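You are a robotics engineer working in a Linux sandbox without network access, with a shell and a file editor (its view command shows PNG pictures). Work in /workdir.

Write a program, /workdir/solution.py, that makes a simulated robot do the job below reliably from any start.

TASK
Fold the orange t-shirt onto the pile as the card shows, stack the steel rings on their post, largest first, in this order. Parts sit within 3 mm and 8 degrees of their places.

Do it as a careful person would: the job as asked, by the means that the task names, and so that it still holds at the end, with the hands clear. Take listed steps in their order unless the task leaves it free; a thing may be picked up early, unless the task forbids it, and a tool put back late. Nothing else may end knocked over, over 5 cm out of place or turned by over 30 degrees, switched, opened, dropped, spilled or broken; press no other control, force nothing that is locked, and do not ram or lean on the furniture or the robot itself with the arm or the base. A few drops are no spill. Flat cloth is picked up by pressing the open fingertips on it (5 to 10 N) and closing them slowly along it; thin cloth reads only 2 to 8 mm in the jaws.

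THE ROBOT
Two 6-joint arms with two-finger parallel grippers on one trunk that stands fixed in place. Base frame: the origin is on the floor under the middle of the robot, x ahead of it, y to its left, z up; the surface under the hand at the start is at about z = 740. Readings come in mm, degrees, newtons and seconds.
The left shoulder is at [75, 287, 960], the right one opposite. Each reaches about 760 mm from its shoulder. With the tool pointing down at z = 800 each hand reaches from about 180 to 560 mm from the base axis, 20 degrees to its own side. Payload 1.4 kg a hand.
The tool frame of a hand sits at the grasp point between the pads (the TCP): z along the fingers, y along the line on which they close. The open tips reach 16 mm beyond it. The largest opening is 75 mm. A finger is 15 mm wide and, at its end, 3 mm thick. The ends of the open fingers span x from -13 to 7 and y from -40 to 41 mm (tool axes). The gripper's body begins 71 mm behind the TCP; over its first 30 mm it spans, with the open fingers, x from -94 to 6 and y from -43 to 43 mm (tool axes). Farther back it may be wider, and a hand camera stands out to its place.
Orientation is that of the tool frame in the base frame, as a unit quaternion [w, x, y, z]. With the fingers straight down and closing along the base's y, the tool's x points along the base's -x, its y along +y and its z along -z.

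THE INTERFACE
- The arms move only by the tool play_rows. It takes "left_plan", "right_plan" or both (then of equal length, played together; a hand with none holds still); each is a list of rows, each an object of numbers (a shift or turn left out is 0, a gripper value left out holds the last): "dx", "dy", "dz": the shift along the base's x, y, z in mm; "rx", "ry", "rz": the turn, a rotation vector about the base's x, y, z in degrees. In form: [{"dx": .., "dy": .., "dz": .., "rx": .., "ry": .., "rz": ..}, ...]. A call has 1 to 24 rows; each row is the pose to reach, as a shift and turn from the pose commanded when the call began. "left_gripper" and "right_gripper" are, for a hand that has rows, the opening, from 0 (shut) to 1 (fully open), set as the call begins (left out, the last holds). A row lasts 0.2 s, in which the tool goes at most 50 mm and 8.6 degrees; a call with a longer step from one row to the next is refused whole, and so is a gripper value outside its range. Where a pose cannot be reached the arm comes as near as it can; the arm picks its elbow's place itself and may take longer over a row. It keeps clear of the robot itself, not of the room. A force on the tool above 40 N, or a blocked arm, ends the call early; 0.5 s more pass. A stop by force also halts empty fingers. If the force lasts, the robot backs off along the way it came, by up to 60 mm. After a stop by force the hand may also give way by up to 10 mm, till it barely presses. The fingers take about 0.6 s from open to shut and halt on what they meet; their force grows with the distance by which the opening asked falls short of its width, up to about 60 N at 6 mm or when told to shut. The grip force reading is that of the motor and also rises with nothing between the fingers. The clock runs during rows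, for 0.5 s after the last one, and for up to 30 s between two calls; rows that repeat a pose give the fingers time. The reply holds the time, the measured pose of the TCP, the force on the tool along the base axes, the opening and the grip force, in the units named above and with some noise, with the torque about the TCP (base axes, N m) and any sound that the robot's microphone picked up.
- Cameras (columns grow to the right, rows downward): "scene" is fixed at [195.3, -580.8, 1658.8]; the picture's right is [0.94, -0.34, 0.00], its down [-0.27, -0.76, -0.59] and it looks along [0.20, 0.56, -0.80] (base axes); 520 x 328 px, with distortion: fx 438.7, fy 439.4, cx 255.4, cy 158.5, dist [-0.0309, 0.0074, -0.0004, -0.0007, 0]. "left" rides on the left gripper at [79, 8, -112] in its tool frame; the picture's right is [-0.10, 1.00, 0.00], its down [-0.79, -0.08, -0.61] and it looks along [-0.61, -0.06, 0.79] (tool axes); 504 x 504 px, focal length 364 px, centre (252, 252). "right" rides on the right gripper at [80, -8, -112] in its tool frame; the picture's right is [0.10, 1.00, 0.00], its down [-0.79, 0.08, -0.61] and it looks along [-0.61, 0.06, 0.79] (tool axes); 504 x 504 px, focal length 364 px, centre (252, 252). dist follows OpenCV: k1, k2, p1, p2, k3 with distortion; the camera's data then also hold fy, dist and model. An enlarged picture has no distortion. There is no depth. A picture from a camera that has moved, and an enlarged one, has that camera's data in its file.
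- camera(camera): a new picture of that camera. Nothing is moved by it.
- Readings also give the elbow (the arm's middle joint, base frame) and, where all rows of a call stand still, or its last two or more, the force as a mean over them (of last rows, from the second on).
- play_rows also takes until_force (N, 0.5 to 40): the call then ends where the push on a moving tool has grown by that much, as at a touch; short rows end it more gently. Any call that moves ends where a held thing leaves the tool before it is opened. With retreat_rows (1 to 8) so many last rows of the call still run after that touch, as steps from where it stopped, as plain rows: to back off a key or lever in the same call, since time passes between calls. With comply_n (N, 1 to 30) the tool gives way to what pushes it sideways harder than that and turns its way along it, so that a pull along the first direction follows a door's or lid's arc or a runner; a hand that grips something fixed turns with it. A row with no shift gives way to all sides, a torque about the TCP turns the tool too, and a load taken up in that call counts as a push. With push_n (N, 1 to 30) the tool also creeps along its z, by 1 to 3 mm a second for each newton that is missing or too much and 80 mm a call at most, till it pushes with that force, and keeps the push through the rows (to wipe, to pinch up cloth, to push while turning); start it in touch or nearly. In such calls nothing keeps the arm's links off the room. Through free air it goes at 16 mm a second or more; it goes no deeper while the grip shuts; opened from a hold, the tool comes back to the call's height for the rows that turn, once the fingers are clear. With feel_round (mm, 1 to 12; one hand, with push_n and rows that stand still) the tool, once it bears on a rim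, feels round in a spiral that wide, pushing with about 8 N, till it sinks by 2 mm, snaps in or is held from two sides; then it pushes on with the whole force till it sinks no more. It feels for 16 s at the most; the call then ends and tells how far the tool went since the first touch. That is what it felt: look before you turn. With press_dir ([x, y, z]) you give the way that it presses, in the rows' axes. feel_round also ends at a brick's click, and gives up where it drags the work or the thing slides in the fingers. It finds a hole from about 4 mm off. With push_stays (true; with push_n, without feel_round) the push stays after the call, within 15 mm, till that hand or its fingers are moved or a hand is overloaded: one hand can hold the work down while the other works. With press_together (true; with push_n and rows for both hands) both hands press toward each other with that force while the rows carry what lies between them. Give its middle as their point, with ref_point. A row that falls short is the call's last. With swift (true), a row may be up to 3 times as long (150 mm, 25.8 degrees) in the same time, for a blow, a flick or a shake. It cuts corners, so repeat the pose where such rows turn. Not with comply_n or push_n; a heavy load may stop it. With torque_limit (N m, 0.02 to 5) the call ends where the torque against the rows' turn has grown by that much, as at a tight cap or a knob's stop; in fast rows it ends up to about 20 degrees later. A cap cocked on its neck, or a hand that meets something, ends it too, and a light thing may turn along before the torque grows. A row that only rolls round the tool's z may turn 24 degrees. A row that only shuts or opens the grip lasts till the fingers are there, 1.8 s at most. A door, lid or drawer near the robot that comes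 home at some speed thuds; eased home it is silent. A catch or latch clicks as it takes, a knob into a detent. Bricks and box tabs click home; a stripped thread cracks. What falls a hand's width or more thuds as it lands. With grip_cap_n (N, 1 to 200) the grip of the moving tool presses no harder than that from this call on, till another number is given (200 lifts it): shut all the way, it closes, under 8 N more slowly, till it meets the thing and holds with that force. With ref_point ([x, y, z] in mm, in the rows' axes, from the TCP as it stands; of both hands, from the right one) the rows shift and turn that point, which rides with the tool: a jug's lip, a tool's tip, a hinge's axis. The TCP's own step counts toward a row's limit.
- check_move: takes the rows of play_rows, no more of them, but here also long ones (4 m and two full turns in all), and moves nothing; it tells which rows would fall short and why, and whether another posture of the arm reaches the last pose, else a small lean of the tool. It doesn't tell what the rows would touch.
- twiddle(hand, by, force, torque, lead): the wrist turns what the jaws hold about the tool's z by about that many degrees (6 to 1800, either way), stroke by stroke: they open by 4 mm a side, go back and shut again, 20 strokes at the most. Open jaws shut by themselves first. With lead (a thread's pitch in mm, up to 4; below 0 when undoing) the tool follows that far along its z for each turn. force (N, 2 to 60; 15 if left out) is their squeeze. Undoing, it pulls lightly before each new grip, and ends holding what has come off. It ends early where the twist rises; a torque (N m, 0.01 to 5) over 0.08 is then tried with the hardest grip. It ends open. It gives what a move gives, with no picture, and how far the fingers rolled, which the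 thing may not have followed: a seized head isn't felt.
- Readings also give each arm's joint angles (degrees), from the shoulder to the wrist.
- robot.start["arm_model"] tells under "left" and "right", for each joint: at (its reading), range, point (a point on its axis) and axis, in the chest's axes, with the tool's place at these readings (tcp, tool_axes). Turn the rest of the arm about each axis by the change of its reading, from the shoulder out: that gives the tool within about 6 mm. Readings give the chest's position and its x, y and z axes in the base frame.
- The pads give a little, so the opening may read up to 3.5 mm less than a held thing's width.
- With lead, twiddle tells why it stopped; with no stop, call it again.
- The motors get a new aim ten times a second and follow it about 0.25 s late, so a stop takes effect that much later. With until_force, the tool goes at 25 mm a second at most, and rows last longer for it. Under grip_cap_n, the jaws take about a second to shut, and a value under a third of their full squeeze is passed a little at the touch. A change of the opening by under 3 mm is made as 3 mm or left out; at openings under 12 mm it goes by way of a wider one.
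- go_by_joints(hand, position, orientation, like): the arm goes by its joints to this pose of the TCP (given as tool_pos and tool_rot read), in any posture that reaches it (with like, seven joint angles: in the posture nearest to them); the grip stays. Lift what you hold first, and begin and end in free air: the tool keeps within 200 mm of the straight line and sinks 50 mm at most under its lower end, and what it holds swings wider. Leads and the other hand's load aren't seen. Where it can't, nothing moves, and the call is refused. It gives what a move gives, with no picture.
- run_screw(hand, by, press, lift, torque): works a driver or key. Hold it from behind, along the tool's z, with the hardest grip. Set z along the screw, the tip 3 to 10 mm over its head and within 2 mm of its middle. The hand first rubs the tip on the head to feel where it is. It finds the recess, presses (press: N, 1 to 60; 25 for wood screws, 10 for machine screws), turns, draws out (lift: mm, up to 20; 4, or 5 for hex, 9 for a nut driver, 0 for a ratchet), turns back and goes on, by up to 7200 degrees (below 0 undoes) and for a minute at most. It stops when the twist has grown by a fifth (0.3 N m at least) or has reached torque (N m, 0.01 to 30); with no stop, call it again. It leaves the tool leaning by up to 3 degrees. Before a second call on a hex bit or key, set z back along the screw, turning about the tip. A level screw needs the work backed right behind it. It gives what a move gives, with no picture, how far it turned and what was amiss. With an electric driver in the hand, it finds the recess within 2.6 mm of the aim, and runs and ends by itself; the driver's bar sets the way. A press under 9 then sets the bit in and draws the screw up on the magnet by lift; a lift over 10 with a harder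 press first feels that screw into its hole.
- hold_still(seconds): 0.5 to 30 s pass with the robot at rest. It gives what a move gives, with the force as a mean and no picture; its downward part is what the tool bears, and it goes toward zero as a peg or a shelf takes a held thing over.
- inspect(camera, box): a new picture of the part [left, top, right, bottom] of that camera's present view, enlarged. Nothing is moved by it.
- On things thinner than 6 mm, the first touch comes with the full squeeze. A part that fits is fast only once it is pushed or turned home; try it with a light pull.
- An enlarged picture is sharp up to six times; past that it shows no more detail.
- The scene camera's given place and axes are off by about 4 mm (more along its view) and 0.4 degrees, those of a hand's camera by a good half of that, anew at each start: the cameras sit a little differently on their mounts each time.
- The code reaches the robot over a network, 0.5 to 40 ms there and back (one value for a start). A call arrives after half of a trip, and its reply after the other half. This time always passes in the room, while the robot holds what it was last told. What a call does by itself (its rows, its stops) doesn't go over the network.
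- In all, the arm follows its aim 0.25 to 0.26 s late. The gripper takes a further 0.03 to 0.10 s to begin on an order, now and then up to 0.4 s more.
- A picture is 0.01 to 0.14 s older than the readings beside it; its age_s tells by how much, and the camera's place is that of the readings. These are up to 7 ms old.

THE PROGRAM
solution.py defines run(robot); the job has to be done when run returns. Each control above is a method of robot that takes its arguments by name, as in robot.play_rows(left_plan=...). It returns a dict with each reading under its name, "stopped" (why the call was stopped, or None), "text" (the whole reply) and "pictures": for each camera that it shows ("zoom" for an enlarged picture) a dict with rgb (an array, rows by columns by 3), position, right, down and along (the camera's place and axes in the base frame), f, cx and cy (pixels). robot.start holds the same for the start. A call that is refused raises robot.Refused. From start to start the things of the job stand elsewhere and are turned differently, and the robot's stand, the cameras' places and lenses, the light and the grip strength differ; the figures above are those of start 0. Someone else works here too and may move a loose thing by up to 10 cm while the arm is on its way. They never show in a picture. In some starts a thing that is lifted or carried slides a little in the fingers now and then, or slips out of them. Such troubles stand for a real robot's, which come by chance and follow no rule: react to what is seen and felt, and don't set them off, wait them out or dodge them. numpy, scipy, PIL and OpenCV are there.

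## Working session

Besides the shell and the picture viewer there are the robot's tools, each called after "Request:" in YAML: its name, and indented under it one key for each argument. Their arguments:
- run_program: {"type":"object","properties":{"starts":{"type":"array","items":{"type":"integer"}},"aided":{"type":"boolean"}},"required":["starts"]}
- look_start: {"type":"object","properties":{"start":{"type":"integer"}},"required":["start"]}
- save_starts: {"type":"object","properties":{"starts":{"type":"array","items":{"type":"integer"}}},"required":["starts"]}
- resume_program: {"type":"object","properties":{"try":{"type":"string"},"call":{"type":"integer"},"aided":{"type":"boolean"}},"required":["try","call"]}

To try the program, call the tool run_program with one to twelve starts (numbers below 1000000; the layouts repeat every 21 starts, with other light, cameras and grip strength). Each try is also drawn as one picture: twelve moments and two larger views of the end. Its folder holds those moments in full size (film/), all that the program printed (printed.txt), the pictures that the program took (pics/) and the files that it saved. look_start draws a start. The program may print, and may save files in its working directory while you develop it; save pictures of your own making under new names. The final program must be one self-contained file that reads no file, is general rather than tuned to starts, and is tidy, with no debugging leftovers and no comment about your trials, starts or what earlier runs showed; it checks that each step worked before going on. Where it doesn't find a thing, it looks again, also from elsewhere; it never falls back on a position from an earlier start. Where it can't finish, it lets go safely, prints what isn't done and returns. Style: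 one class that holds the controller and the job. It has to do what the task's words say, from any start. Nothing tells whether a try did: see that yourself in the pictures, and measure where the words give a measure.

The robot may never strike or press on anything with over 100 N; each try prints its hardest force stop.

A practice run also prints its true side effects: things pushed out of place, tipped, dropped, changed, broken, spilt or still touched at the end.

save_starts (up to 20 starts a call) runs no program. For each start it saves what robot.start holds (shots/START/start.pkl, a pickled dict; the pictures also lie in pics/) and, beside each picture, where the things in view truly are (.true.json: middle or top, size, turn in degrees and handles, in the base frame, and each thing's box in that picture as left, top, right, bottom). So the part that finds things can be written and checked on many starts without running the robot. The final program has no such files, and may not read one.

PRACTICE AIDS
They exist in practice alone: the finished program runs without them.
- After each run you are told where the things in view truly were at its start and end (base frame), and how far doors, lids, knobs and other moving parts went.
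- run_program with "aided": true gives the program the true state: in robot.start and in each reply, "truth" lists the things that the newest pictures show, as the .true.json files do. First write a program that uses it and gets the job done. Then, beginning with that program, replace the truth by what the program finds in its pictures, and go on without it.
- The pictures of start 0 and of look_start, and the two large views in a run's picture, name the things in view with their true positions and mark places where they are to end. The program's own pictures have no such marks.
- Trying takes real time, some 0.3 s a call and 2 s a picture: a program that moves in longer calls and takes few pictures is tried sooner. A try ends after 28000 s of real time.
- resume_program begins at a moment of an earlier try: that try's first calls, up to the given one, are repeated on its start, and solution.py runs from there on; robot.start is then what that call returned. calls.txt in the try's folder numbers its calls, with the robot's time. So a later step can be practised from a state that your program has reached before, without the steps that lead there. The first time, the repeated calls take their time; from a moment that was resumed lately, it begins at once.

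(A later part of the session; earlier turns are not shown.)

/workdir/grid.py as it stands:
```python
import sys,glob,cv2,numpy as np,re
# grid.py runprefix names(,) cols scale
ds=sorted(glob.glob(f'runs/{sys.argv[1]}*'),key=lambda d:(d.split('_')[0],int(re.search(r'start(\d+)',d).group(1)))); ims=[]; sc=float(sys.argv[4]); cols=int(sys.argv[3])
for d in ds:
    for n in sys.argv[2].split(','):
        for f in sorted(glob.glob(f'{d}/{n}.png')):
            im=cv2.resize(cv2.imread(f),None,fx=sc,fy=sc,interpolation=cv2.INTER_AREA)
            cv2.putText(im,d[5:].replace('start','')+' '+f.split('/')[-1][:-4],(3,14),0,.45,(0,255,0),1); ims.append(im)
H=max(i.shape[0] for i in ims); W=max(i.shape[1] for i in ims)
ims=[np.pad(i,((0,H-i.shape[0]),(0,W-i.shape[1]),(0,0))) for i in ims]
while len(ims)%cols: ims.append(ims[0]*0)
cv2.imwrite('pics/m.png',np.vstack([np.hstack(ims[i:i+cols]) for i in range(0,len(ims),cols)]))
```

View /workdir/pics/m.png

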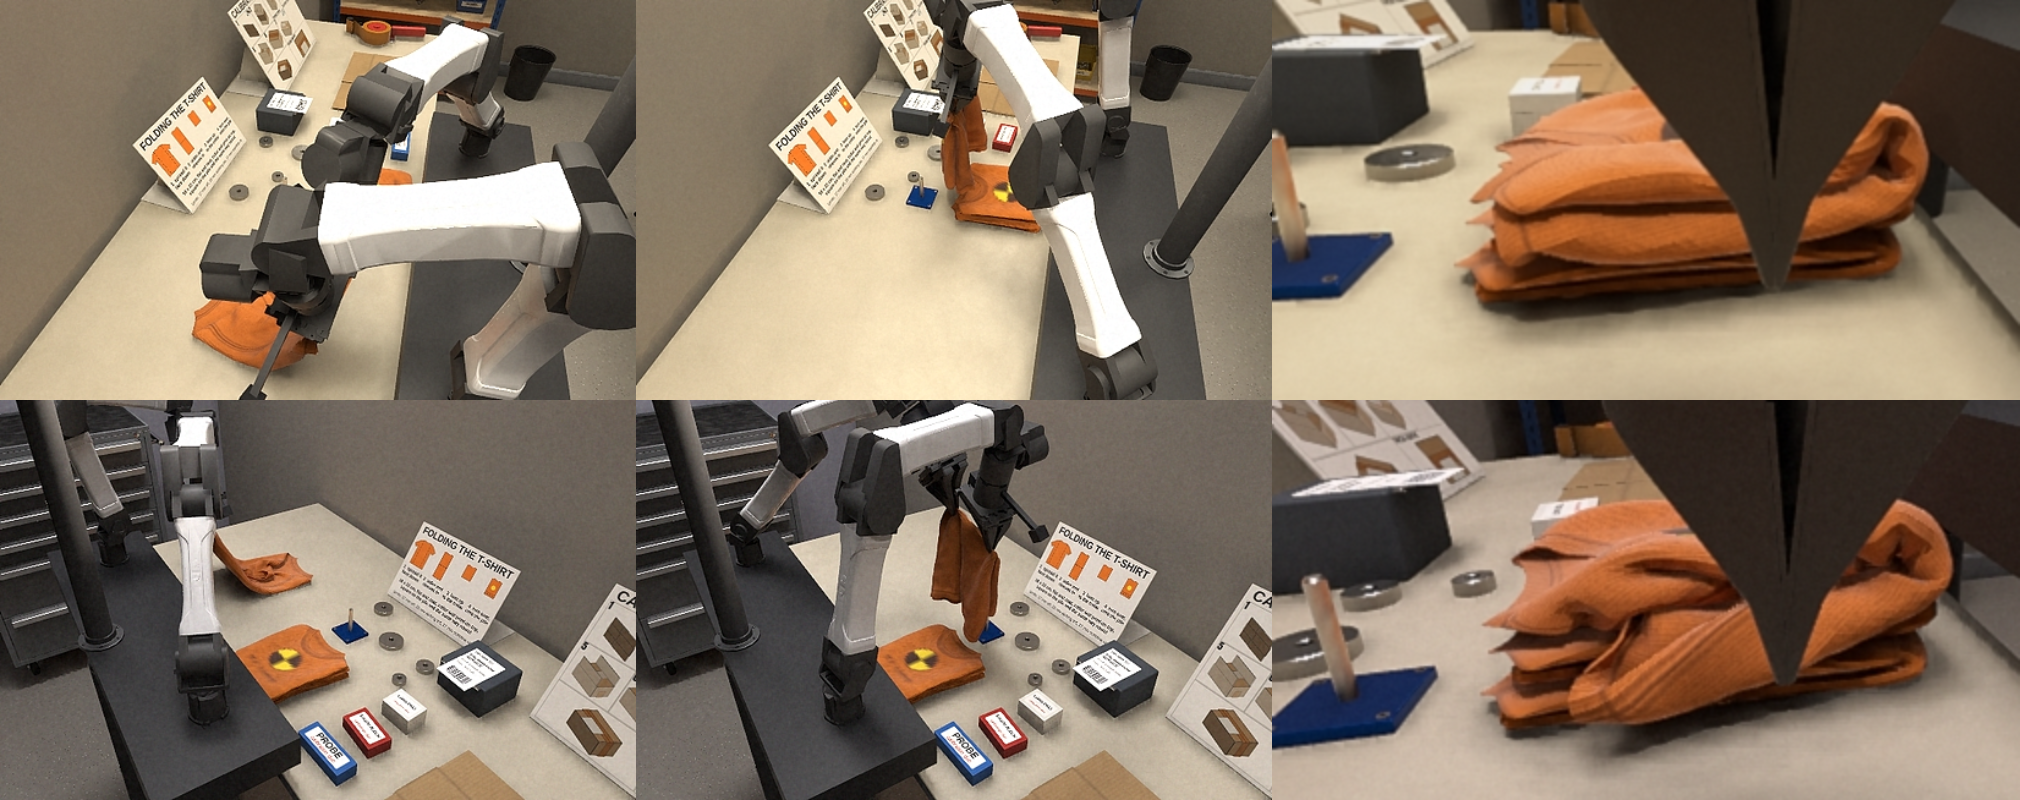

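```bash
cd /workdir; for d in 0 30 47 76 98 116 133 163 187 191 214 249; do echo == $d $(head -1 runs/011_start$d/log.txt); grep -v NOTE runs/011_start$d/log.txt | grep -E "shut|STOP|hang t|over t|edge|^drag" | sed -E 's/ rt=[0-9]+//; s/ z=\[[^]]*\]//; s/\] \[[^]]*\] F/] F/' | cut -c1-140;  grep NOTE runs/011_start$d/log.txt | grep -v "allow a turn\|taken" | cut -c1-250| head -5; done
```

```text
== 0 {'w': 32, 'rim': 2, 't1': 60, 'hk': 0.45, 'bulge': 0, 'e': 96} {} {}
edge 124 6.5
[14] shut t=30.1 tip=[498.4  87.3 745.6] err=[ 3.5 -2.5 13.6] F=[-2.8, 1.5, 0.9] o=4.2
edge 152 5.8
[26] shut t=48.4 tip=[487.  521.  741.9] err=[-2.3  7.8  9.9] F=[-5.8, -1.9, 3.2] o=4.2
[50] hover t=101.3 tip=[284.3 305.  780.9] err=[ 1.4 -0.7 -1.1] F=[-2.2, -1.0, 0.8] o=36.1
[50] hover t=101.3 tip=[262.1 176.  775.9] err=[ 1.8  0.4 -6.1] F=[1.6, 3.6, -1.3] o=36.1
[52] shut t=104.6 tip=[296.1 302.  744.4] err=[13.2 -3.6  9.4] F=[-2.8, 0.8, 14.9] o=2.7
[52] shut t=104.6 tip=[264.1 191.8 752.2] err=[ 3.8 16.2 17.2] F=[0.3, -0.9, 6.3] o=3.0
drag [-111.    0.    0.]
[80] hover t=172.7 tip=[389.2 285.1 774.4] err=[-2.6 -0.6 -7.6] F=[3.1, -0.8, -2.0] o=39.9
[80] hover t=172.7 tip=[398.7 134.7 815.3] err=[ 2.7  4.9 18.1] F=[0.0, 1.4, 7.9] o=39.5
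[82] shut t=179.8 tip=[393.  280.7 746.4] err=[ 1.2 -5.   8.4] F=[-3.5, 0.8, 17.8] o=5.3
[82] shut t=179.8 tip=[405.1 132.6 812.2] err=[16.7 12.4 50. ] F=[0.9, -0.1, 14.0] o=0.0
[83] hang t=183.1 tip=[ 351.7  269.6 1035.3] err=[ 7.1  0.3 -4.7] F=[-1.3, 0.2, -1.4] o=4.9
[83] hang t=183.1 tip=[ 385.6  164.  1037.6] err=[-0.8  3.3 -1.4] F=[1.1, 0.8, -0.5] o=0.0
[84] over t=188.3 tip=[ 401.8 -114.7 1029.3] err=[  2.5  -3.6 -10.6] F=[-0.1, -0.4, -0.3] o=4.9
[84] over t=188.3 tip=[ 397.  -225.6 1030.1] err=[-6.7  4.4 -8. ] F=[1.6, -1.7, -0.5] o=0.0
NOTE 54 {'0.98 times; it has an f, cx and cy of its own': ''}
NOTE 85 {'0.98 times; it has an f, cx and cy of its own': ''}
== 30 {'w': 32, 'rim': 2, 't1': 60, 'hk': 0.45, 'bulge': 20, 'e': 98} {'w': 44, 'half': 70} {}
edge 117 5.9
[14] shut t=31.5 tip=[489.7  27.6 742.8] err=[-1.1 -9.8 10.8] F=[1.9, -3.5, 8.2] o=3.1
edge 112 7.8
[27] shut t=50.5 tip=[482.1 459.3 741.5] err=[-1.1  4.4  9.5] F=[-5.2, 0.0, 4.3] o=4.3
[51] hover t=106.4 tip=[281.6 295.  779.8] err=[-4.3 -0.2 -2.2] F=[-1.9, 0.0, 0.2] o=43.7
[51] hover t=106.4 tip=[265.1 157.1 777.3] err=[ 1.   0.2 -4.7] F=[1.1, 2.8, 0.0] o=44.6
[53] shut t=109.7 tip=[298.6 293.  743.8] err=[12.8 -2.1  8.8] F=[-1.4, 1.1, 16.6] o=5.3
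[53] shut t=109.7 tip=[269.4 172.8 753.7] err=[ 5.4 15.9 18.7] F=[-0.5, -2.0, 7.1] o=6.8
drag [-121.   13.    0.]
[78] hover t=167.2 tip=[416.1 228.7 779.2] err=[-1.   0.1 -2.8] F=[3.0, 0.3, 0.0] o=40.0
[78] hover t=167.2 tip=[384.3 116.1 781.1] err=[ 0.  -1.2 -0.9] F=[-0.2, 0.3, -1.0] o=39.7
[80] shut t=170.3 tip=[415.3 227.8 747.6] err=[-1.8 -0.7  9.6] F=[-0.1, 0.7, 10.6] o=5.3
[80] shut t=170.3 tip=[388.9 125.1 754.4] err=[ 4.7  7.8 16.4] F=[-0.2, -1.1, 8.3] o=2.8
[81] hang t=173.9 tip=[ 364.8  243.7 1039.7] err=[-4.3  1.1 -0.3] F=[1.2, -0.5, 1.2] o=5.3
[81] hang t=173.9 tip=[ 338.2  131.5 1047.4] err=[2.  0.1 7.4] F=[1.3, -0.2, 0.6] o=2.8
[82] over t=178.1 tip=[ 398.  -115.1 1035.8] err=[ 0.  -5.9 -4.1] F=[1.0, -1.2, 0.7] o=5.0
[82] over t=178.1 tip=[ 407.5 -226.3 1036.7] err=[-0.6 -1.5 -3.3] F=[2.7, 0.4, 1.3] o=2.8
NOTE 55 {'0.98 times; it has an f, cx and cy of its own': ''}
NOTE 83 {'0.98 times; it has an f, cx and cy of its own': ''}
== 47 {'w': 32, 'rim': 2, 't1': 60, 'hk': 0.45, 'bulge': 20, 'e': 98, 'du': 8} {'w': 28, 'h': 250} {'out': -4, 'w': 36}
edge 139 2.6
[14] shut t=30.4 tip=[548.4 105.6 744.1] err=[ 4.1 -9.8 12.1] F=[-0.7, -1.5, 5.3] o=4.4
edge 134 -2.7
[27] shut t=49.9 tip=[533.9 519.7 742.6] err=[-2.3  9.7 10.6] F=[-0.3, 1.1, 6.9] o=4.4
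[50] hover t=104.9 tip=[260.3 277.7 780.7] err=[-2.9 -0.6 -1.3] F=[0.3, 0.6, -2.1] o=28.1
[50] hover t=104.9 tip=[259.8 144.  779.7] err=[-0.8 -2.3 -2.3] F=[0.2, -0.7, -1.9] o=28.1
[52] shut t=108.2 tip=[269.  277.1 743.1] err=[ 5.8 -1.2  8.1] F=[-3.7, 1.4, 26.3] o=3.4
[52] shut t=108.2 tip=[264.8 154.2 745.2] err=[ 4.2  7.9 10.2] F=[-1.6, -0.6, 5.4] o=3.1
drag [-139.   -4.    0.]
[78] hover t=178.6 tip=[381.6 250.9 780.5] err=[-3.4 -0.4 -1.5] F=[-0.2, 0.0, -1.2] o=35.9
[78] hover t=178.6 tip=[408.4 125.2 811.6] err=[10.   2.1 26.5] F=[1.9, -2.3, 13.8] o=35.6
[80] shut t=185.3 tip=[386.8 248.3 746.5] err=[ 1.7 -3.   8.5] F=[-1.5, -0.3, 11.5] o=7.8
[80] shut t=185.3 tip=[412.4 122.5 806.3] err=[22.6 10.2 58.1] F=[3.0, -1.2, 17.1] o=0.0
[81] hang t=188.9 tip=[ 339.5  243.  1038.6] err=[ 3.6  1.5 -1.3] F=[-0.5, -0.2, -2.3] o=7.8
[81] hang t=188.9 tip=[ 379.4  156.3 1071.8] err=[-5.5 -4.4 26.4] F=[1.7, 1.1, 1.4] o=0.0
[82] over t=193.8 tip=[ 392.1  -28.5 1034.1] err=[-5.3  7.6 -5.9] F=[-3.5, 3.4, -3.9] o=7.8
[82] over t=193.8 tip=[ 403.3 -156.7 1033.6] err=[ 3.  -1.3 -4.4] F=[3.0, 0.1, -0.2] o=0.0
NOTE 54 {'0.98 times; it has an f, cx and cy of its own': ''}
NOTE 83 {'0.98 times; it has an f, cx and cy of its own': ''}
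== 76 {'w': 32, 'rim': 2, 't1': 60, 'hk': 0.4, 'bulge': 0, 'e': 96, 'du': -8} {} {'out': -4, 'w': 36}
edge 134 -1.0
[14] shut t=31.6 tip=[525.8  62.8 742.3] err=[ 3.4 -8.  10.3] F=[-1.3, -1.0, 4.6] o=4.2
edge 113 -1.3
[28] shut t=51.0 tip=[468.3 485.6 742.3] err=[-1.   2.8 10.3] F=[-4.4, 0.5, 4.8] o=4.0
[51] hover t=104.9 tip=[265.2 288.8 781.2] err=[-1.1 -0.4 -0.8] F=[-0.2, 0.1, -1.8] o=36.0
[51] hover t=104.9 tip=[250.8 155.6 779.1] err=[-0.5 -2.4 -2.9] F=[0.0, -1.0, -2.3] o=36.0
[53] shut t=108.3 tip=[258.6 287.  743.4] err=[-7.7 -2.1  8.4] F=[-4.2, 2.7, 26.9] o=2.9
[53] shut t=108.3 tip=[256.3 170.4 751.2] err=[ 5.  12.5 16.2] F=[-0.4, -1.9, 8.7] o=3.2
drag [-118.   -3.    0.]
[81] hover t=173.3 tip=[420.2 182.8 780.5] err=[ 0.4  2.7 -1.5] F=[3.1, 1.0, -0.2] o=36.1
[81] hover t=173.3 tip=[343.7  87.  780.5] err=[-0.9 -4.8 -1.5] F=[-1.2, -3.8, -1.3] o=36.1
[83] shut t=176.7 tip=[426.6 180.1 747.9] err=[ 6.8 -0.1  9.9] F=[0.2, 2.1, 9.5] o=5.9
[83] shut t=176.7 tip=[341.7  92.3 752.8] err=[-3.   0.5 14.8] F=[-2.8, -3.1, 9.2] o=3.4
[84] hang t=180.2 tip=[ 387.1  215.5 1036.8] err=[ 5.4  3.  -3. ] F=[2.9, -0.4, 0.7] o=5.6
[84] hang t=180.2 tip=[ 297.4  122.3 1039.6] err=[-9.1 -1.9 -0.4] F=[-1.2, 0.2, -1.5] o=3.2
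[85] over t=185.2 tip=[ 404.6 -111.1 1061. ] err=[-3.8 -0.2 21.1] F=[-0.1, 1.5, -1.0] o=5.3
[85] over t=185.2 tip=[ 406.3 -226.4 1036. ] err=[-4.2  0.6 -4. ] F=[2.8, 1.2, 1.9] o=3.0
NOTE 55 {'0.98 times; it has an f, cx and cy of its own': ''}
NOTE 86 {'0.98 times; it has an f, cx and cy of its own': ''}
== 98 {'w': 32, 'rim': 2, 't1': 60, 'hk': 0.45, 'bulge': 0, 'e': 96} {'w': 44, 'half': 70} {'out': 8, 'w': 52, 't': 12, 'p': 30}
edge 75 -7.3
[14] shut t=31.2 tip=[510.8   6.6 739.5] err=[  5.1 -25.4   7.5] F=[-2.3, 0.2, 7.3] o=1.8
edge 107 -2.9
[28] shut t=50.4 tip=[419.4 507.2 744. ] err=[ 2. 10. 12.] F=[-4.4, -1.1, 6.9] o=3.7
[54] hover t=123.0 tip=[245.  219.  782.3] err=[ 3.3 -1.7  0.3] F=[-1.1, 0.5, -2.6] o=43.9
[54] hover t=123.0 tip=[284.9  84.  800. ] err=[ 4.   2.3 18.8] F=[-2.3, -1.3, 6.5] o=44.4
STOP 55 stopped in row 5 (right hand): the arm was blocked (forearm on something outside); the commanded pose is now the measured one
STOP 56 stopped in row 3 (right hand): the arm was blocked (forearm on something outside); the commanded pose is now the measured one
[56] shut t=125.7 tip=[235.7 221.4 740. ] err=[0. 0. 0.] F=[-1.6, 1.4, 5.9] o=0.0
[56] shut t=125.7 tip=[295.9  90.8 801.8] err=[0. 0. 0.] F=[3.1, 1.1, -0.9] o=0.0
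drag [0. 0. 0.]
[84] hover t=202.8 tip=[489.1 224.6 773.5] err=[-3.2 -0.6 -8.5] F=[4.0, 0.3, -1.1] o=52.4
[84] hover t=202.8 tip=[474.5  71.6 817.2] err=[11.7  3.4 19.5] F=[-2.5, -0.8, 10.9] o=52.0
[86] shut t=209.9 tip=[512.6 225.4 743.5] err=[20.3  0.2  5.5] F=[0.8, 0.4, 6.2] o=0.0
[86] shut t=209.9 tip=[473.8  65.  808.2] err=[20.   4.9 45.4] F=[0.6, 0.6, 10.7] o=0.0
[87] hang t=213.6 tip=[ 440.8  218.9 1038.1] err=[-1.8 -0.4 -1.8] F=[1.5, 0.6, 0.2] o=0.0
[87] hang t=213.6 tip=[ 461.9   98.8 1054.7] err=[ 4.7 -2.6 16.2] F=[-0.7, -0.3, -1.8] o=0.0
[89] over t=218.5 tip=[ 416.6  -74.8 1020.1] err=[ 13.2  67.1 -19.8] F=[-3.4, 2.2, -1.3] o=0.0
[89] over t=218.5 tip=[ 410.3 -192.9 1039.3] err=[ 6.7 67.9  1.1] F=[2.4, -2.8, 0.5] o=0.0
NOTE 58 {'0.98 times; it has an f, cx and cy of its own': ''}
NOTE 90 {'0.98 times; it has an f, cx and cy of its own': ''}
NOTE 95 {'left hand out of reach, approached as far as the arm can': 'row 2 (row 2: joint 4 at its end (1 is at the shoulder); short by 28.0 mm and 2.0 degrees)', 'right hand out of reach, approached as far as the arm can': 'row 2 (row 2: joint 4, 6 
== 116 {'w': 32, 'rim': 2, 't1': 60, 'hk': 0.45, 'bulge': 20, 'e': 98} {'w': 28, 'h': 250} {'out': 8, 'w': 52, 't': 12, 'p': 30}
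edge 122 2.7
[13] shut t=29.1 tip=[515.8  17.7 743.5] err=[ -1.2 -11.9  11.5] F=[0.0, -1.1, 7.8] o=3.0
edge 100 -0.1
[26] shut t=47.9 tip=[474.6 455.4 742.5] err=[-0.2  6.  10.5] F=[-4.8, -0.9, 4.6] o=4.5
[51] hover t=115.7 tip=[253.9 240.7 779.4] err=[-0.5  0.3 -2.6] F=[-2.8, -1.0, 0.2] o=28.0
[51] hover t=115.7 tip=[266.3 107.6 801.3] err=[ 3.3  3.3 19.9] F=[1.3, 0.7, 5.6] o=28.0
STOP 52 stopped in row 12 (right hand): the arm was blocked (forearm on something outside); the commanded pose is now the measured one
STOP 53 stopped in row 3 (right hand): the arm was blocked; the commanded pose is now the measured one
[53] shut t=119.8 tip=[250.9 240.3 746.6] err=[0. 0. 0.] F=[0.4, -0.3, -0.2] o=0.0
[53] shut t=119.8 tip=[275.6 113.  801.2] err=[0. 0. 0.] F=[2.8, 0.0, 1.4] o=0.0
drag [0. 0. 0.]
[82] hover t=200.4 tip=[574.4 284.3 782.6] err=[ 5.4 -0.1  0.6] F=[1.1, -0.1, -0.2] o=51.7
[82] hover t=200.4 tip=[613.1 162.6 830.2] err=[23.3  7.7 41.5] F=[2.4, 2.6, 3.0] o=52.6
[85] shut t=205.5 tip=[570.8 282.1 777.7] err=[ 1.9 -2.2 39.7] F=[0.2, 0.0, 0.6] o=0.0
[85] shut t=205.5 tip=[610.  166.8 807.1] err=[11.1  2.2 64.1] F=[-2.0, -2.0, 12.6] o=0.0
[86] hang t=206.9 tip=[580.6 282.3 812.1] err=[  59.    14.3 -227.8] F=[0.0, 0.2, -1.4] o=0.0
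[86] hang t=206.9 tip=[600.1 157.1 792.2] err=[  39.7    0.  -247.6] F=[4.1, 4.0, -1.6] o=0.0
NOTE 55 {'0.98 times; it has an f, cx and cy of its own': ''}
== 133 {'w': 32, 'rim': 2, 't1': 60, 'hk': 0.45, 'bulge': 20, 'e': 98, 'du': 8} {} {'z': 746, 'off': 0.1}
edge 127 2.9
[14] shut t=32.3 tip=[514.8  59.6 742.8] err=[ -0.  -13.3  10.8] F=[1.9, -1.4, 8.5] o=4.3
edge 126 3.8
[28] shut t=53.8 tip=[477.2 496.4 741. ] err=[-1.7  9.   9. ] F=[-4.9, -1.3, 3.9] o=4.3
[53] hover t=110.0 tip=[264.9 275.7 778.6] err=[-1.9 -0.7 -3.4] F=[-0.2, -1.0, -1.1] o=36.0
[53] hover t=110.0 tip=[261.7 143.6 781.9] err=[ 0.6 -1.  -0.1] F=[-0.2, 0.5, -1.7] o=36.0
[55] shut t=113.4 tip=[274.1 275.1 742.5] err=[ 7.3 -1.4  7.5] F=[-2.5, 1.1, 29.4] o=2.3
[55] shut t=113.4 tip=[269.  147.1 749.9] err=[ 7.9  2.5 14.9] F=[-0.8, -3.7, 10.1] o=2.3
drag [-113.  -17.    0.]
[83] hover t=182.4 tip=[392.7 279.9 773.7] err=[-3.6  1.1 -8.3] F=[0.9, 0.7, -1.8] o=40.0
[83] hover t=182.4 tip=[397.8 130.1 813.5] err=[ 0.7  2.2 19.1] F=[-2.7, 3.1, 8.4] o=40.0
[85] shut t=189.3 tip=[391.2 272.4 747.7] err=[-5.2 -6.4  1.7] F=[0.2, 1.6, 10.4] o=5.5
[85] shut t=189.3 tip=[405.3 131.5 810.2] err=[14.5 11.6 45. ] F=[1.2, 2.0, 14.9] o=0.0
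[86] hang t=192.6 tip=[ 346.7  269.3 1031.5] err=[-1.2  2.9 -8.5] F=[0.1, 0.9, -0.6] o=5.2
[86] hang t=192.6 tip=[ 374.3  160.2 1059.8] err=[-10.7  -1.1  19.5] F=[-2.2, -0.1, -1.4] o=0.0
[87] over t=194.6 tip=[ 370.5  133.4 1028.3] err=[-28.9 177.4 -11.7] F=[-2.2, 1.5, -1.9] o=5.5
[87] over t=194.6 tip=[ 442.1  103.1 1069.4] err=[ 39.8 266.6  31.5] F=[-0.1, 1.1, -2.2] o=0.0
NOTE 57 {'0.98 times; it has an f, cx and cy of its own': ''}
NOTE 88 {'0.98 times; it has an f, cx and cy of its own': ''}
== 163 {'w': 32, 'rim': 2, 't1': 60, 'hk': 0.4, 'bulge': 0, 'e': 96, 'du': -8} {'w': 44, 'half': 70} {'z': 746, 'off': 0.1}
STOP 11 stopped in row 4 (left hand): the force on the tool passed its limit at 40 N (the readings are from after the stop); the commanded p
edge 118 -3.8
[14] shut t=29.4 tip=[523.4  57.5 743.8] err=[-6.5 -8.5 11.8] F=[-13.8, 4.9, 5.1] o=4.0
edge 123 3.7
[28] shut t=49.4 tip=[489.7 473.  741.1] err=[2.2 9.1 9.1] F=[-4.9, -1.3, 4.2] o=4.0
[54] hover t=117.2 tip=[272.7 248.5 781.6] err=[ 2.8 -0.8 -0.4] F=[-1.4, -0.1, 0.5] o=44.0
[54] hover t=117.2 tip=[285.9 109.  796.2] err=[ 6.   3.8 14.8] F=[6.6, -2.7, 12.7] o=43.5
STOP 55 stopped in row 11 (right hand): the arm was blocked (forearm on something outside); the commanded pose is now the measured one
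STOP 56 stopped in row 4 (right hand): the arm was blocked (forearm on something outside); the commanded pose is now the measured one
[56] shut t=121.2 tip=[268.  249.3 746.7] err=[0. 0. 0.] F=[-0.9, 0.3, 8.2] o=0.0
[56] shut t=121.2 tip=[294.2 115.1 796.3] err=[0. 0. 0.] F=[3.6, 0.7, -0.7] o=0.0
drag [0. 0. 0.]
STOP 61 stopped in row 4 (left hand): the arm was blocked; the commanded pose is now the measured one
STOP 85 stopped in row 5 (left hand): the arm was blocked; the commanded pose is now the measured one
[85] hover t=196.8 tip=[588. 250. 755.] err=[0. 0. 0.] F=[0.5, -0.2, -0.5] o=40.0
[85] hover t=196.8 tip=[498.   38.3 818.3] err=[0. 0. 0.] F=[3.0, 1.3, 2.2] o=40.0
STOP 87 stopped in row 5 (left hand): the force on the tool passed its limit at 40 N (the readings are from after the stop); the commanded p
STOP 88 stopped in row 22 (left hand): the arm was blocked; the commanded pose is now the measured one
[88] shut t=209.8 tip=[591.  252.8 740.6] err=[0. 0. 0.] F=[4.3, 0.6, 1.1] o=0.0
[88] shut t=209.8 tip=[585.6 129.9 797.3] err=[0. 0. 0.] F=[1.1, -0.7, 3.0] o=0.0
[89] hang t=213.1 tip=[612.1 254.1 826.2] err=[  47.6    7.7 -215.6] F=[-21.5, 0.1, -7.4] o=0.0
[89] hang t=213.1 tip=[598.1 131.4 853.2] err=[  35.3   -0.7 -186.6] F=[1.1, 0.4, -0.7] o=0.0
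[91] over t=220.3 tip=[468.3 -86.  816.8] err=[  57.9   57.9 -223.1] F=[-1.3, 1.2, -1.0] o=0.0
[91] over t=220.3 tip=[ 459.6 -219.2  863.6] err=[  47.1   40.8 -176.3] F=[3.5, 0.8, 0.0] o=0.0
NOTE 58 {'0.98 times; it has an f, cx and cy of its own': ''}
NOTE 92 {'0.98 times; it has an f, cx and cy of its own': ''}
NOTE 93 {'left hand out of reach, approached as far as the arm can': 'row 14 (row 14: the arm would meet the other arm; short by 22.0 mm and 4.0 degrees)', 'right hand out of reach, approached as far as the arm can': 'row 14 (row 14: the arm would me
== 187 {'w': 32, 'rim': 2, 't1': 60, 'hk': 0.45, 'bulge': 0, 'e': 96} {'w': 28, 'h': 250} {'out': -4, 'w': 50, 'z': 744, 'off': 0.28}
edge 105 -0.2
[14] shut t=29.5 tip=[505.6  -1.4 743.6] err=[  0.8 -12.3  11.6] F=[-2.5, 0.2, 4.7] o=2.5
edge 107 -3.8
[28] shut t=48.8 tip=[468.5 432.4 741.7] err=[-4.   6.2  9.7] F=[-6.0, 0.4, 5.4] o=3.8
[50] hover t=101.5 tip=[244.3 257.8 781. ] err=[ 0.1 -0.6 -1. ] F=[0.0, 0.2, -1.8] o=28.0
[50] hover t=101.5 tip=[245.2 126.1 779.7] err=[ 0.2 -0.3 -2.3] F=[0.6, 0.1, -1.5] o=28.0
[52] shut t=105.0 tip=[247.7 259.6 742.7] err=[3.6 1.2 7.7] F=[-4.2, 2.5, 29.3] o=3.0
[52] shut t=105.0 tip=[250.3 140.6 752.7] err=[ 5.2 14.2 17.7] F=[0.4, 0.1, 10.3] o=2.0
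drag [-139.  -21.    0.]
[78] hover t=173.1 tip=[390.2 254.5 780.5] err=[ 0.3 -0.6 -1.5] F=[-0.1, 0.7, -1.0] o=49.8
[78] hover t=173.1 tip=[406.2 134.5 819.5] err=[13.4  7.7 35. ] F=[5.1, 3.5, 13.7] o=49.2
[80] shut t=180.1 tip=[390.8 253.1 749.4] err=[ 0.9 -2.   5.4] F=[-1.3, 1.6, 10.3] o=8.2
[80] shut t=180.1 tip=[408.6 128.6 810.5] err=[23.1 11.2 58.2] F=[6.9, 1.2, 14.2] o=0.0
NOTE 54 {'0.98 times; it has an f, cx and cy of its own': ''}
== 191 {'w': 32, 'rim': 2, 't1': 60, 'hk': 0.45, 'bulge': 20, 'e': 98} {} {'out': -4, 'w': 50, 'z': 744, 'off': 0.28}
edge 148 8.0
[14] shut t=28.5 tip=[512.8 101.5 746.6] err=[-5.2  2.4 14.6] F=[-17.0, 5.7, 3.9] o=4.2
edge 261 12.9
[28] shut t=47.1 tip=[454.2 510.4 741.5] err=[-2.1  7.2  9.5] F=[-4.8, -1.0, 4.6] o=4.2
[53] hover t=113.2 tip=[251.5 255.7 779.4] err=[-2.8  0.1 -2.6] F=[-2.2, -0.7, 0.2] o=36.1
[53] hover t=113.2 tip=[277.2 121.3 795.5] err=[ 2.   0.9 14. ] F=[-1.5, -1.0, 4.7] o=36.1
STOP 54 stopped in row 19 (right hand): the arm was blocked (forearm on something outside); the commanded pose is now the measured one
[55] shut t=118.9 tip=[255.7 254.8 747.2] err=[ 1.3 -0.8 12.2] F=[-5.3, -0.7, 18.3] o=2.3
[55] shut t=118.9 tip=[279.8 123.3 796.7] err=[ 4.8  3.1 61.7] F=[3.4, 0.1, -2.1] o=0.0
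drag [0. 0. 0.]
STOP 69 stopped in row 19 (left hand): the arm was blocked (arm near the robot's body); the commanded pose is now the measured one
STOP 72 stopped in row 3 (left hand): the force on the tool passed its limit at 48 N (the readings are from after the stop); the commanded p
STOP 73 stopped in row 9 (left hand): the force on the tool passed its limit at 40 N (the readings are from after the stop); the commanded p
[86] hover t=199.3 tip=[592.2 264.3 762.1] err=[ -4.9  -1.2 -19.9] F=[-14.0, -0.7, -3.8] o=50.2
[86] hover t=199.3 tip=[608.9 143.2 794. ] err=[ 7.2 -6.1 11.9] F=[-9.3, -7.2, 15.6] o=49.4
[88] shut t=203.7 tip=[590.9 262.4 747.1] err=[-6.3 -3.1  3.1] F=[-20.9, 0.0, 13.3] o=6.5
[88] shut t=203.7 tip=[613.3 142.6 804. ] err=[15.7 -2.4 59.7] F=[-6.4, -8.2, 17.5] o=0.0
STOP 89 stopped in row 7 (left hand): the arm was blocked; the commanded pose is now the measured one
[89] hang t=205.8 tip=[578.7 263.8 738.2] err=[0. 0. 0.] F=[3.3, 0.2, 1.4] o=6.5
[89] hang t=205.8 tip=[601.3 166.4 800.8] err=[0. 0. 0.] F=[-0.9, -0.2, 0.6] o=0.0
[91] over t=214.3 tip=[ 404.1  -94.4 1028.9] err=[  8.4  -1.5 -10.3] F=[-3.4, 0.5, -2.1] o=4.9
[91] over t=214.3 tip=[ 399.9 -214.2 1009.9] err=[ -6.4  -2.3 -30.1] F=[2.9, 1.1, 1.7] o=0.0
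NOTE 57 {'0.98 times; it has an f, cx and cy of its own': ''}
NOTE 92 {'0.98 times; it has an f, cx and cy of its own': ''}
NOTE 94 {'left hand out of reach, approached as far as the arm can': "row 2 (row 2: the arm would meet the robot's body; short by 22.0 mm and 0.0 degrees)", 'right hand out of reach, approached as far as the arm can': "row 2 (row 2: the arm would mee
== 214 {'w': 32, 'rim': 2, 't1': 60, 'hk': 0.45, 'bulge': 20, 'e': 98, 'du': 8} {'w': 44, 'half': 70} {'out': 10, 'w': 40, 'z': 734, 'zl': 28}
edge 127 13.2
[14] shut t=31.4 tip=[541.3 -34.5 749.6] err=[ 4.5 -7.7 17.6] F=[-1.2, -0.2, 3.9] o=3.5
edge 135 -7.0
[28] shut t=50.2 tip=[514.  396.5 740.9] err=[7.1 8.6 8.9] F=[-5.7, -0.2, 4.6] o=4.2
STOP 52 stopped in row 20 (right hand): the arm was blocked (forearm on something outside); the commanded pose is now the measured one
[52] hover t=116.4 tip=[253.8 231.1 786.2] err=[0. 0. 0.] F=[0.9, 0.3, -1.6] o=44.3
[52] hover t=116.4 tip=[279.2  91.4 802. ] err=[0. 0. 0.] F=[-0.7, 0.0, 0.8] o=44.0
STOP 53 stopped in row 11 (right hand): the arm was blocked; the commanded pose is now the measured one
STOP 54 stopped in row 3 (right hand): the arm was blocked; the commanded pose is now the measured one
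[54] shut t=120.2 tip=[247.3 229.4 752.7] err=[0. 0. 0.] F=[1.1, 0.2, -0.5] o=1.8
[54] shut t=120.2 tip=[290.9  98.7 797.4] err=[0. 0. 0.] F=[-4.6, -0.6, 1.6] o=0.0
drag [-85. -19.   0.]
[82] hover t=183.4 tip=[426.5 192.7 775.9] err=[-0.1  1.  -6.1] F=[0.0, -0.1, -0.8] o=40.0
[82] hover t=183.4 tip=[408.6  75.2 778.3] err=[-2.3 -1.6 -3.7] F=[0.4, 1.1, -0.8] o=40.2
[84] shut t=186.8 tip=[423.5 191.  749.2] err=[-3.2 -0.8 15.2] F=[-2.6, 1.3, 17.9] o=2.6
[84] shut t=186.8 tip=[411.6  81.9 750.6] err=[ 0.8  5.1 16.6] F=[-0.8, -1.0, 8.5] o=3.4
[85] hang t=190.3 tip=[ 375.   201.4 1034.5] err=[-2.1  2.9 -5.5] F=[2.4, -0.7, 1.4] o=2.2
[85] hang t=190.3 tip=[ 360.3   87.2 1039.6] err=[-1.   3.7 -0.4] F=[0.7, 0.6, -1.7] o=3.4
[86] over t=195.6 tip=[ 452.  -171.2 1027.9] err=[ -0.1   0.8 -11.9] F=[-1.0, 1.4, -1.0] o=2.1
[86] over t=195.6 tip=[ 458.2 -287.4 1038.3] err=[-0.1  0.5 -1.7] F=[-3.6, 1.1, -1.9] o=3.4
NOTE 56 {'0.98 times; it has an f, cx and cy of its own': ''}
NOTE 87 {'0.98 times; it has an f, cx and cy of its own': ''}
== 249 {'w': 32, 'rim': 2, 't1': 60, 'hk': 0.4, 'bulge': 0, 'e': 96, 'du': -8} {'w': 28, 'h': 250} {'out': 10, 'w': 40, 'z': 734, 'zl': 28}
edge 124 6.4
[14] shut t=29.6 tip=[520.1 107.9 742.4] err=[ 4.7 -8.1 10.4] F=[2.2, -2.6, 8.9] o=4.2
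edge 78 7.3
[26] shut t=47.7 tip=[469.1 544.3 741.3] err=[-10.    4.6   9.3] F=[-4.7, -1.8, 8.1] o=3.8
[51] hover t=104.3 tip=[273.2 286.7 780.3] err=[-0.3 -1.5 -1.7] F=[-1.6, -1.4, 0.9] o=28.0
[51] hover t=104.3 tip=[258.5 158.7 777.8] err=[-1.1  1.8 -4.2] F=[0.9, 3.2, 0.3] o=28.0
[53] shut t=107.7 tip=[273.5 287.2 744.8] err=[-0.  -1.   9.8] F=[-4.9, 1.3, 18.9] o=2.4
[53] shut t=107.7 tip=[265.2 168.1 743.8] err=[ 5.6 11.1  8.8] F=[-0.9, 0.5, 6.5] o=2.8
drag [-160.    9.    0.]
[81] hover t=170.9 tip=[414.3 199.5 778. ] err=[-4.5  1.5 -4. ] F=[-0.7, 0.1, -1.8] o=39.9
[81] hover t=170.9 tip=[370.9  97.9 783. ] err=[4.9 3.2 1. ] F=[-1.3, -1.3, -0.9] o=40.2
[83] shut t=174.2 tip=[410.4 205.3 747.1] err=[-8.4  7.3 13.1] F=[-4.4, 4.9, 13.0] o=2.4
[83] shut t=174.2 tip=[384.3  96.6 745.5] err=[18.3  1.9 11.5] F=[0.5, -4.4, 6.2] o=5.9
[84] hang t=177.6 tip=[ 369.5  226.3 1032.2] err=[-4.8  5.6 -7.7] F=[1.6, -0.8, 0.9] o=2.4
[84] hang t=177.6 tip=[ 322.3  116.1 1048.6] err=[ 0.8 -1.3  8.6] F=[0.8, 1.0, 0.5] o=5.2
[85] over t=181.7 tip=[ 414.7  -71.  1027. ] err=[  0.8  -0.9 -12.6] F=[0.4, -1.3, 0.8] o=2.4
[85] over t=181.7 tip=[ 404.4 -181.7 1037.2] err=[ 1.6  5.  -2.8] F=[3.1, 1.2, 1.9] o=4.9
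NOTE 55 {'0.98 times; it has an f, cx and cy of its own': ''}
NOTE 86 {'0.98 times; it has an f, cx and cy of its own': ''}
```

```bash
cd /workdir; python3 grid.py 011 o1 6 0.6
```

```text
(no output)
```

View /workdir/pics/m.png

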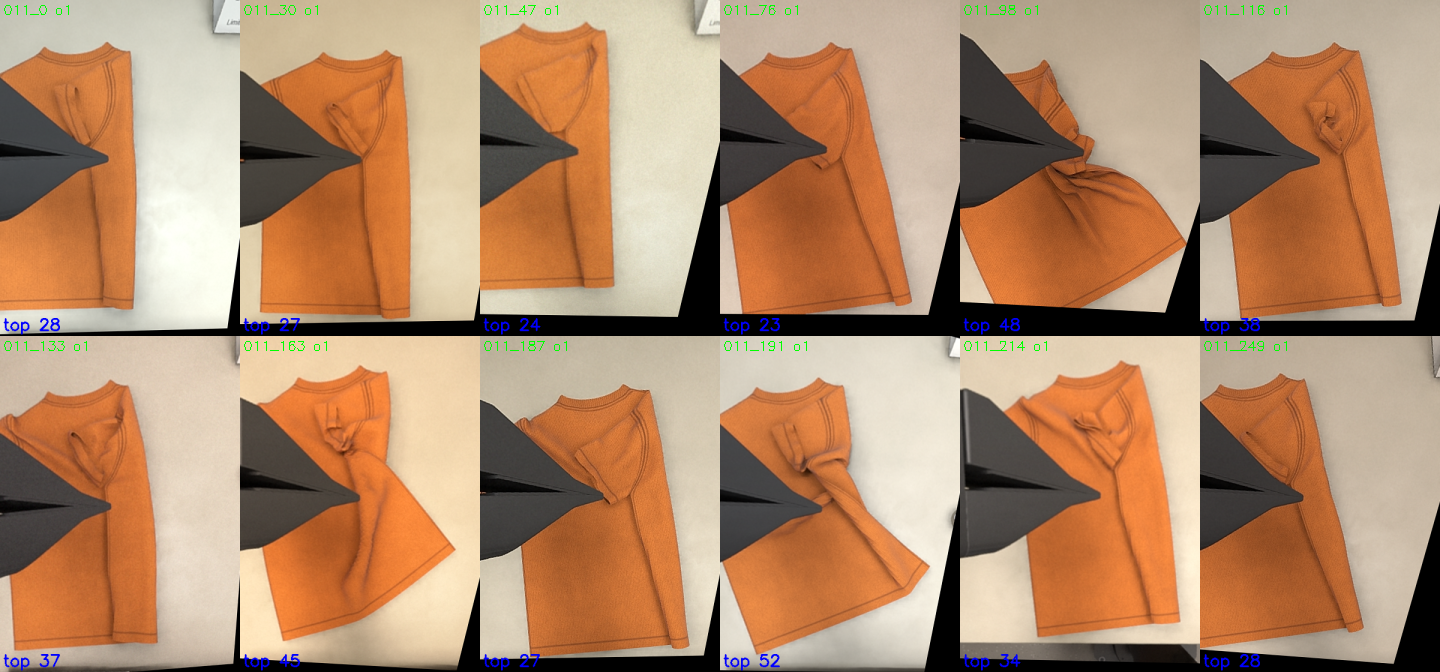

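```bash
cd /workdir; grep -v "NOTE" runs/011_start163/log.txt | head -14 | cut -c1-260; echo; grep -v "NOTE" runs/011_start191/log.txt | head -10 | cut -c1-260; echo;  grep -v "NOTE" runs/011_start98/log.txt | head -10 | cut -c1-260; echo; grep -v NOTE runs/011_start0/log.txt | grep -A8 "^o5" | cut -c1-260; python3 - <<'E'
import cv2,glob,numpy as np
r=[]
for s,ks in ((163,(2,3,7,8)),(191,(2,3,7,8)),(0,(8,9,10,11))):
    f=sorted(glob.glob(f'runs/011_start{s}/film/*.png')); print([x.split('/')[-1] for x in f])
    r.append(np.hstack([cv2.resize(cv2.imread(f[k]),(480,300)) for k in ks]))
cv2.imwrite('pics/m.png',np.vstack(r))
E
```

```text
{'w': 32, 'rim': 2, 't1': 60, 'hk': 0.4, 'bulge': 0, 'e': 96, 'du': -8} {'w': 44, 'half': 70} {'z': 746, 'off': 0.1}
{'name': 'folded orange t-shirt', 'centre': [297.0, -204.0, 771.0], 'size': [189.0, 229.0, 21.0], 'yaw': -89.0, 'tilt': 0, 'foot_top_z': [761.0, 782.0]}
calib [-1.2 -8.   4.7 -0.2  1.3 -4. ] 0.44
o0 [[214, 78, 742], [194, 410, 742], [534, 517, 743], [566, 14, 743], [637, 271, 742]] top 8.0
STOP 11 stopped in row 4 (left hand): the force on the tool passed its limit at 40 N (the readings are from after the stop); the commanded pose is now the measured one
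edge 118 -3.8
[13] press t=28.1 rt=111 tip=[512.6  53.9 742.7] err=[-10.5   2.4  10.7] [0.6 1.8 0.5] z=[0.08, -0.04, -1.0] F=[-3.5, 1.4, 8.0] o=32.0
[14] shut t=29.4 rt=153 tip=[523.4  57.5 743.8] err=[-6.5 -8.5 11.8] [-1.4  0.4 -0.9] z=[0.1, -0.08, -0.99] F=[-13.8, 4.9, 5.1] o=4.0
[15] laid t=33.5 rt=211 tip=[514.  267.1 754.9] err=[ 6.5 -2.1  1.9] [ 2.6 -1.5  1.3] z=[0.09, -0.84, -0.54] F=[-3.9, -2.4, 0.2] o=3.8
o1 [[350, 79, 742], [197, 370, 742], [516, 514, 741], [585, 290, 762], [634, 289, 742]] top 45.0
edge 123 3.7
[27] press t=48.0 rt=286 tip=[481.4 479.5 740.8] err=[4.  3.3 8.8] [ 0.9 -0.9 -1.9] z=[0.02, 0.01, -1.0] F=[1.4, -1.4, 7.3] o=32.0
[28] shut t=49.4 rt=307 tip=[489.7 473.  741.1] err=[2.2 9.1 9.1] [ 1.  -0.5 -0.9] z=[0.01, 0.02, -1.0] F=[-4.9, -1.3, 4.2] o=4.0
[29] laid t=53.2 rt=360 tip=[517.6 267.6 754.9] err=[-0.6 12.2  1.9] [ 1.5  1.9 -3. ] z=[0.15, 0.79, -0.59] F=[-2.1, 1.4, 2.2] o=3.8

{'w': 32, 'rim': 2, 't1': 60, 'hk': 0.45, 'bulge': 20, 'e': 98} {} {'out': -4, 'w': 50, 'z': 744, 'off': 0.28}
{'name': 'folded orange t-shirt', 'centre': [288.0, -162.0, 771.0], 'size': [189.0, 229.0, 21.0], 'yaw': -86.0, 'tilt': 0, 'foot_top_z': [761.0, 782.0]}
calib [ 3.1 -8.9 -3.5  2.1  2.8 -2.3] 0.47
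o0 [[207, 103, 742], [166, 434, 742], [499, 561, 743], [561, 60, 743], [617, 321, 742]] top 8.0
edge 148 8.0
[13] press t=26.9 rt=64 tip=[497.6  99.3 734.8] err=[-14.5  15.    2.8] [ 2.   3.7 -0.9] z=[-0.04, 0.02, -1.0] F=[-17.1, 8.3, 3.3] o=31.9
[14] shut t=28.5 rt=97 tip=[512.8 101.5 746.6] err=[-5.2  2.4 14.6] [-0.3  1.1 -1.4] z=[0.01, -0.02, -1.0] F=[-17.0, 5.7, 3.9] o=4.2
[15] laid t=32.3 rt=168 tip=[492.7 317.4 765. ] err=[-3.6  8.8 12. ] [ 1.3  0.1 -1.3] z=[0.09, -0.85, -0.52] F=[-4.0, -2.1, 1.1] o=3.4
o1 [[325, 89, 742], [177, 380, 742], [492, 557, 742], [555, 330, 761], [617, 327, 742]] top 52.0
edge 261 12.9

{'w': 32, 'rim': 2, 't1': 60, 'hk': 0.45, 'bulge': 0, 'e': 96} {'w': 44, 'half': 70} {'out': 8, 'w': 52, 't': 12, 'p': 30}
{'name': 'folded orange t-shirt', 'centre': [290.0, -202.0, 771.0], 'size': [189.0, 229.0, 21.0], 'yaw': -89.0, 'tilt': 0, 'foot_top_z': [761.0, 782.0]}
calib [-2.8 -3.1 -1.8  3.8 -6.4 -4.5] 0.45
o0 [[189, 40, 742], [167, 373, 742], [507, 481, 743], [540, -23, 743], [611, 234, 742]] top 8.0
edge 75 -7.3
[13] press t=30.0 rt=72 tip=[508.8   9.3 739.9] err=[10.  -8.2  7.9] [-1.2 -2.5 -1.7] z=[0.14, -0.07, -0.99] F=[-2.7, 1.3, 7.7] o=32.0
[14] shut t=31.2 rt=95 tip=[510.8   6.6 739.5] err=[  5.1 -25.4   7.5] [-2.1 -3.2 -1.8] z=[0.15, -0.08, -0.99] F=[-2.3, 0.2, 7.3] o=1.8
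[15] laid t=34.9 rt=163 tip=[509.7 206.9 763.2] err=[ 20.3 -25.6  10.2] [-6.8 -6.2 -0.2] z=[0.1, -0.92, -0.39] F=[-4.9, -3.7, 15.6] o=1.8
o1 [[302, 60, 743], [141, 351, 741], [434, 565, 740], [483, 226, 743], [589, 352, 742]] top 48.0
edge 107 -2.9

o5 [[252, 201, 767], [262, 91, 761], [310, 222, 761], [296, 218, 753], [233, 190, 742]] top 58.0
quad {'c': [332.6, 203.7, 0.0], 'yaw': 19.2, 'L': 195.8, 'W': 205.3, 'taper': -29.4, 'near': 21.3, 'far': 19.8, 'full': [208.4, 223.4]}
CHECK spun 75
[80] hover t=172.7 rt=941 tip=[389.2 285.1 774.4] err=[-2.6 -0.6 -7.6] [ 0.2  0.4 -1.8] z=[0.11, -0.35, -0.93] F=[3.1, -0.8, -2.0] o=39.9
[80] hover t=172.7 rt=941 tip=[398.7 134.7 815.3] err=[ 2.7  4.9 18.1] [ 2.5  1.8 -1. ] z=[-0.59, 0.77, -0.24] F=[0.0, 1.4, 7.9] o=39.5
[81] press t=178.4 rt=1011 tip=[392.3 284.6 746. ] err=[ 0.4 -1.2  8. ] [-0.2  0.2 -0.4] z=[0.12, -0.36, -0.93] F=[-2.1, 1.2, 16.4] o=40.3
[81] press t=178.4 rt=1011 tip=[406.7 131.4 820.3] err=[18.3 11.2 58.1] [ 8.2  1.3 -3.3] z=[-0.57, 0.81, -0.16] F=[3.1, 1.2, 17.6] o=39.1
[82] shut t=179.8 rt=1060 tip=[393.  280.7 746.4] err=[ 1.2 -5.   8.4] [-1.5  0.1 -0.3] z=[0.12, -0.38, -0.92] F=[-3.5, 0.8, 17.8] o=5.3
[82] shut t=179.8 rt=1060 tip=[405.1 132.6 812.2] err=[16.7 12.4 50. ] [ 7.9  0.1 -2.8] z=[-0.57, 0.8, -0.17] F=[0.9, -0.1, 14.0] o=0.0
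['00_0s.png', '01_18s.png', '02_34s.png', '03_53s.png', '04_74s.png', '05_94s.png', '06_105s.png', '07_124s.png', '08_151s.png', '09_182s.png', '10_203s.png', '11_237s.png']
['00_0s.png', '01_18s.png', '02_32s.png', '03_51s.png', '04_72s.png', '05_91s.png', '06_102s.png', '07_126s.png', '08_149s.png', '09_181s.png', '10_202s.png', '11_234s.png']
['00_0s.png', '01_19s.png', '02_30s.png', '03_48s.png', '04_67s.png', '05_79s.png', '06_95s.png', '07_107s.png', '08_126s.png', '09_157s.png', '10_178s.png', '11_204s.png']
```

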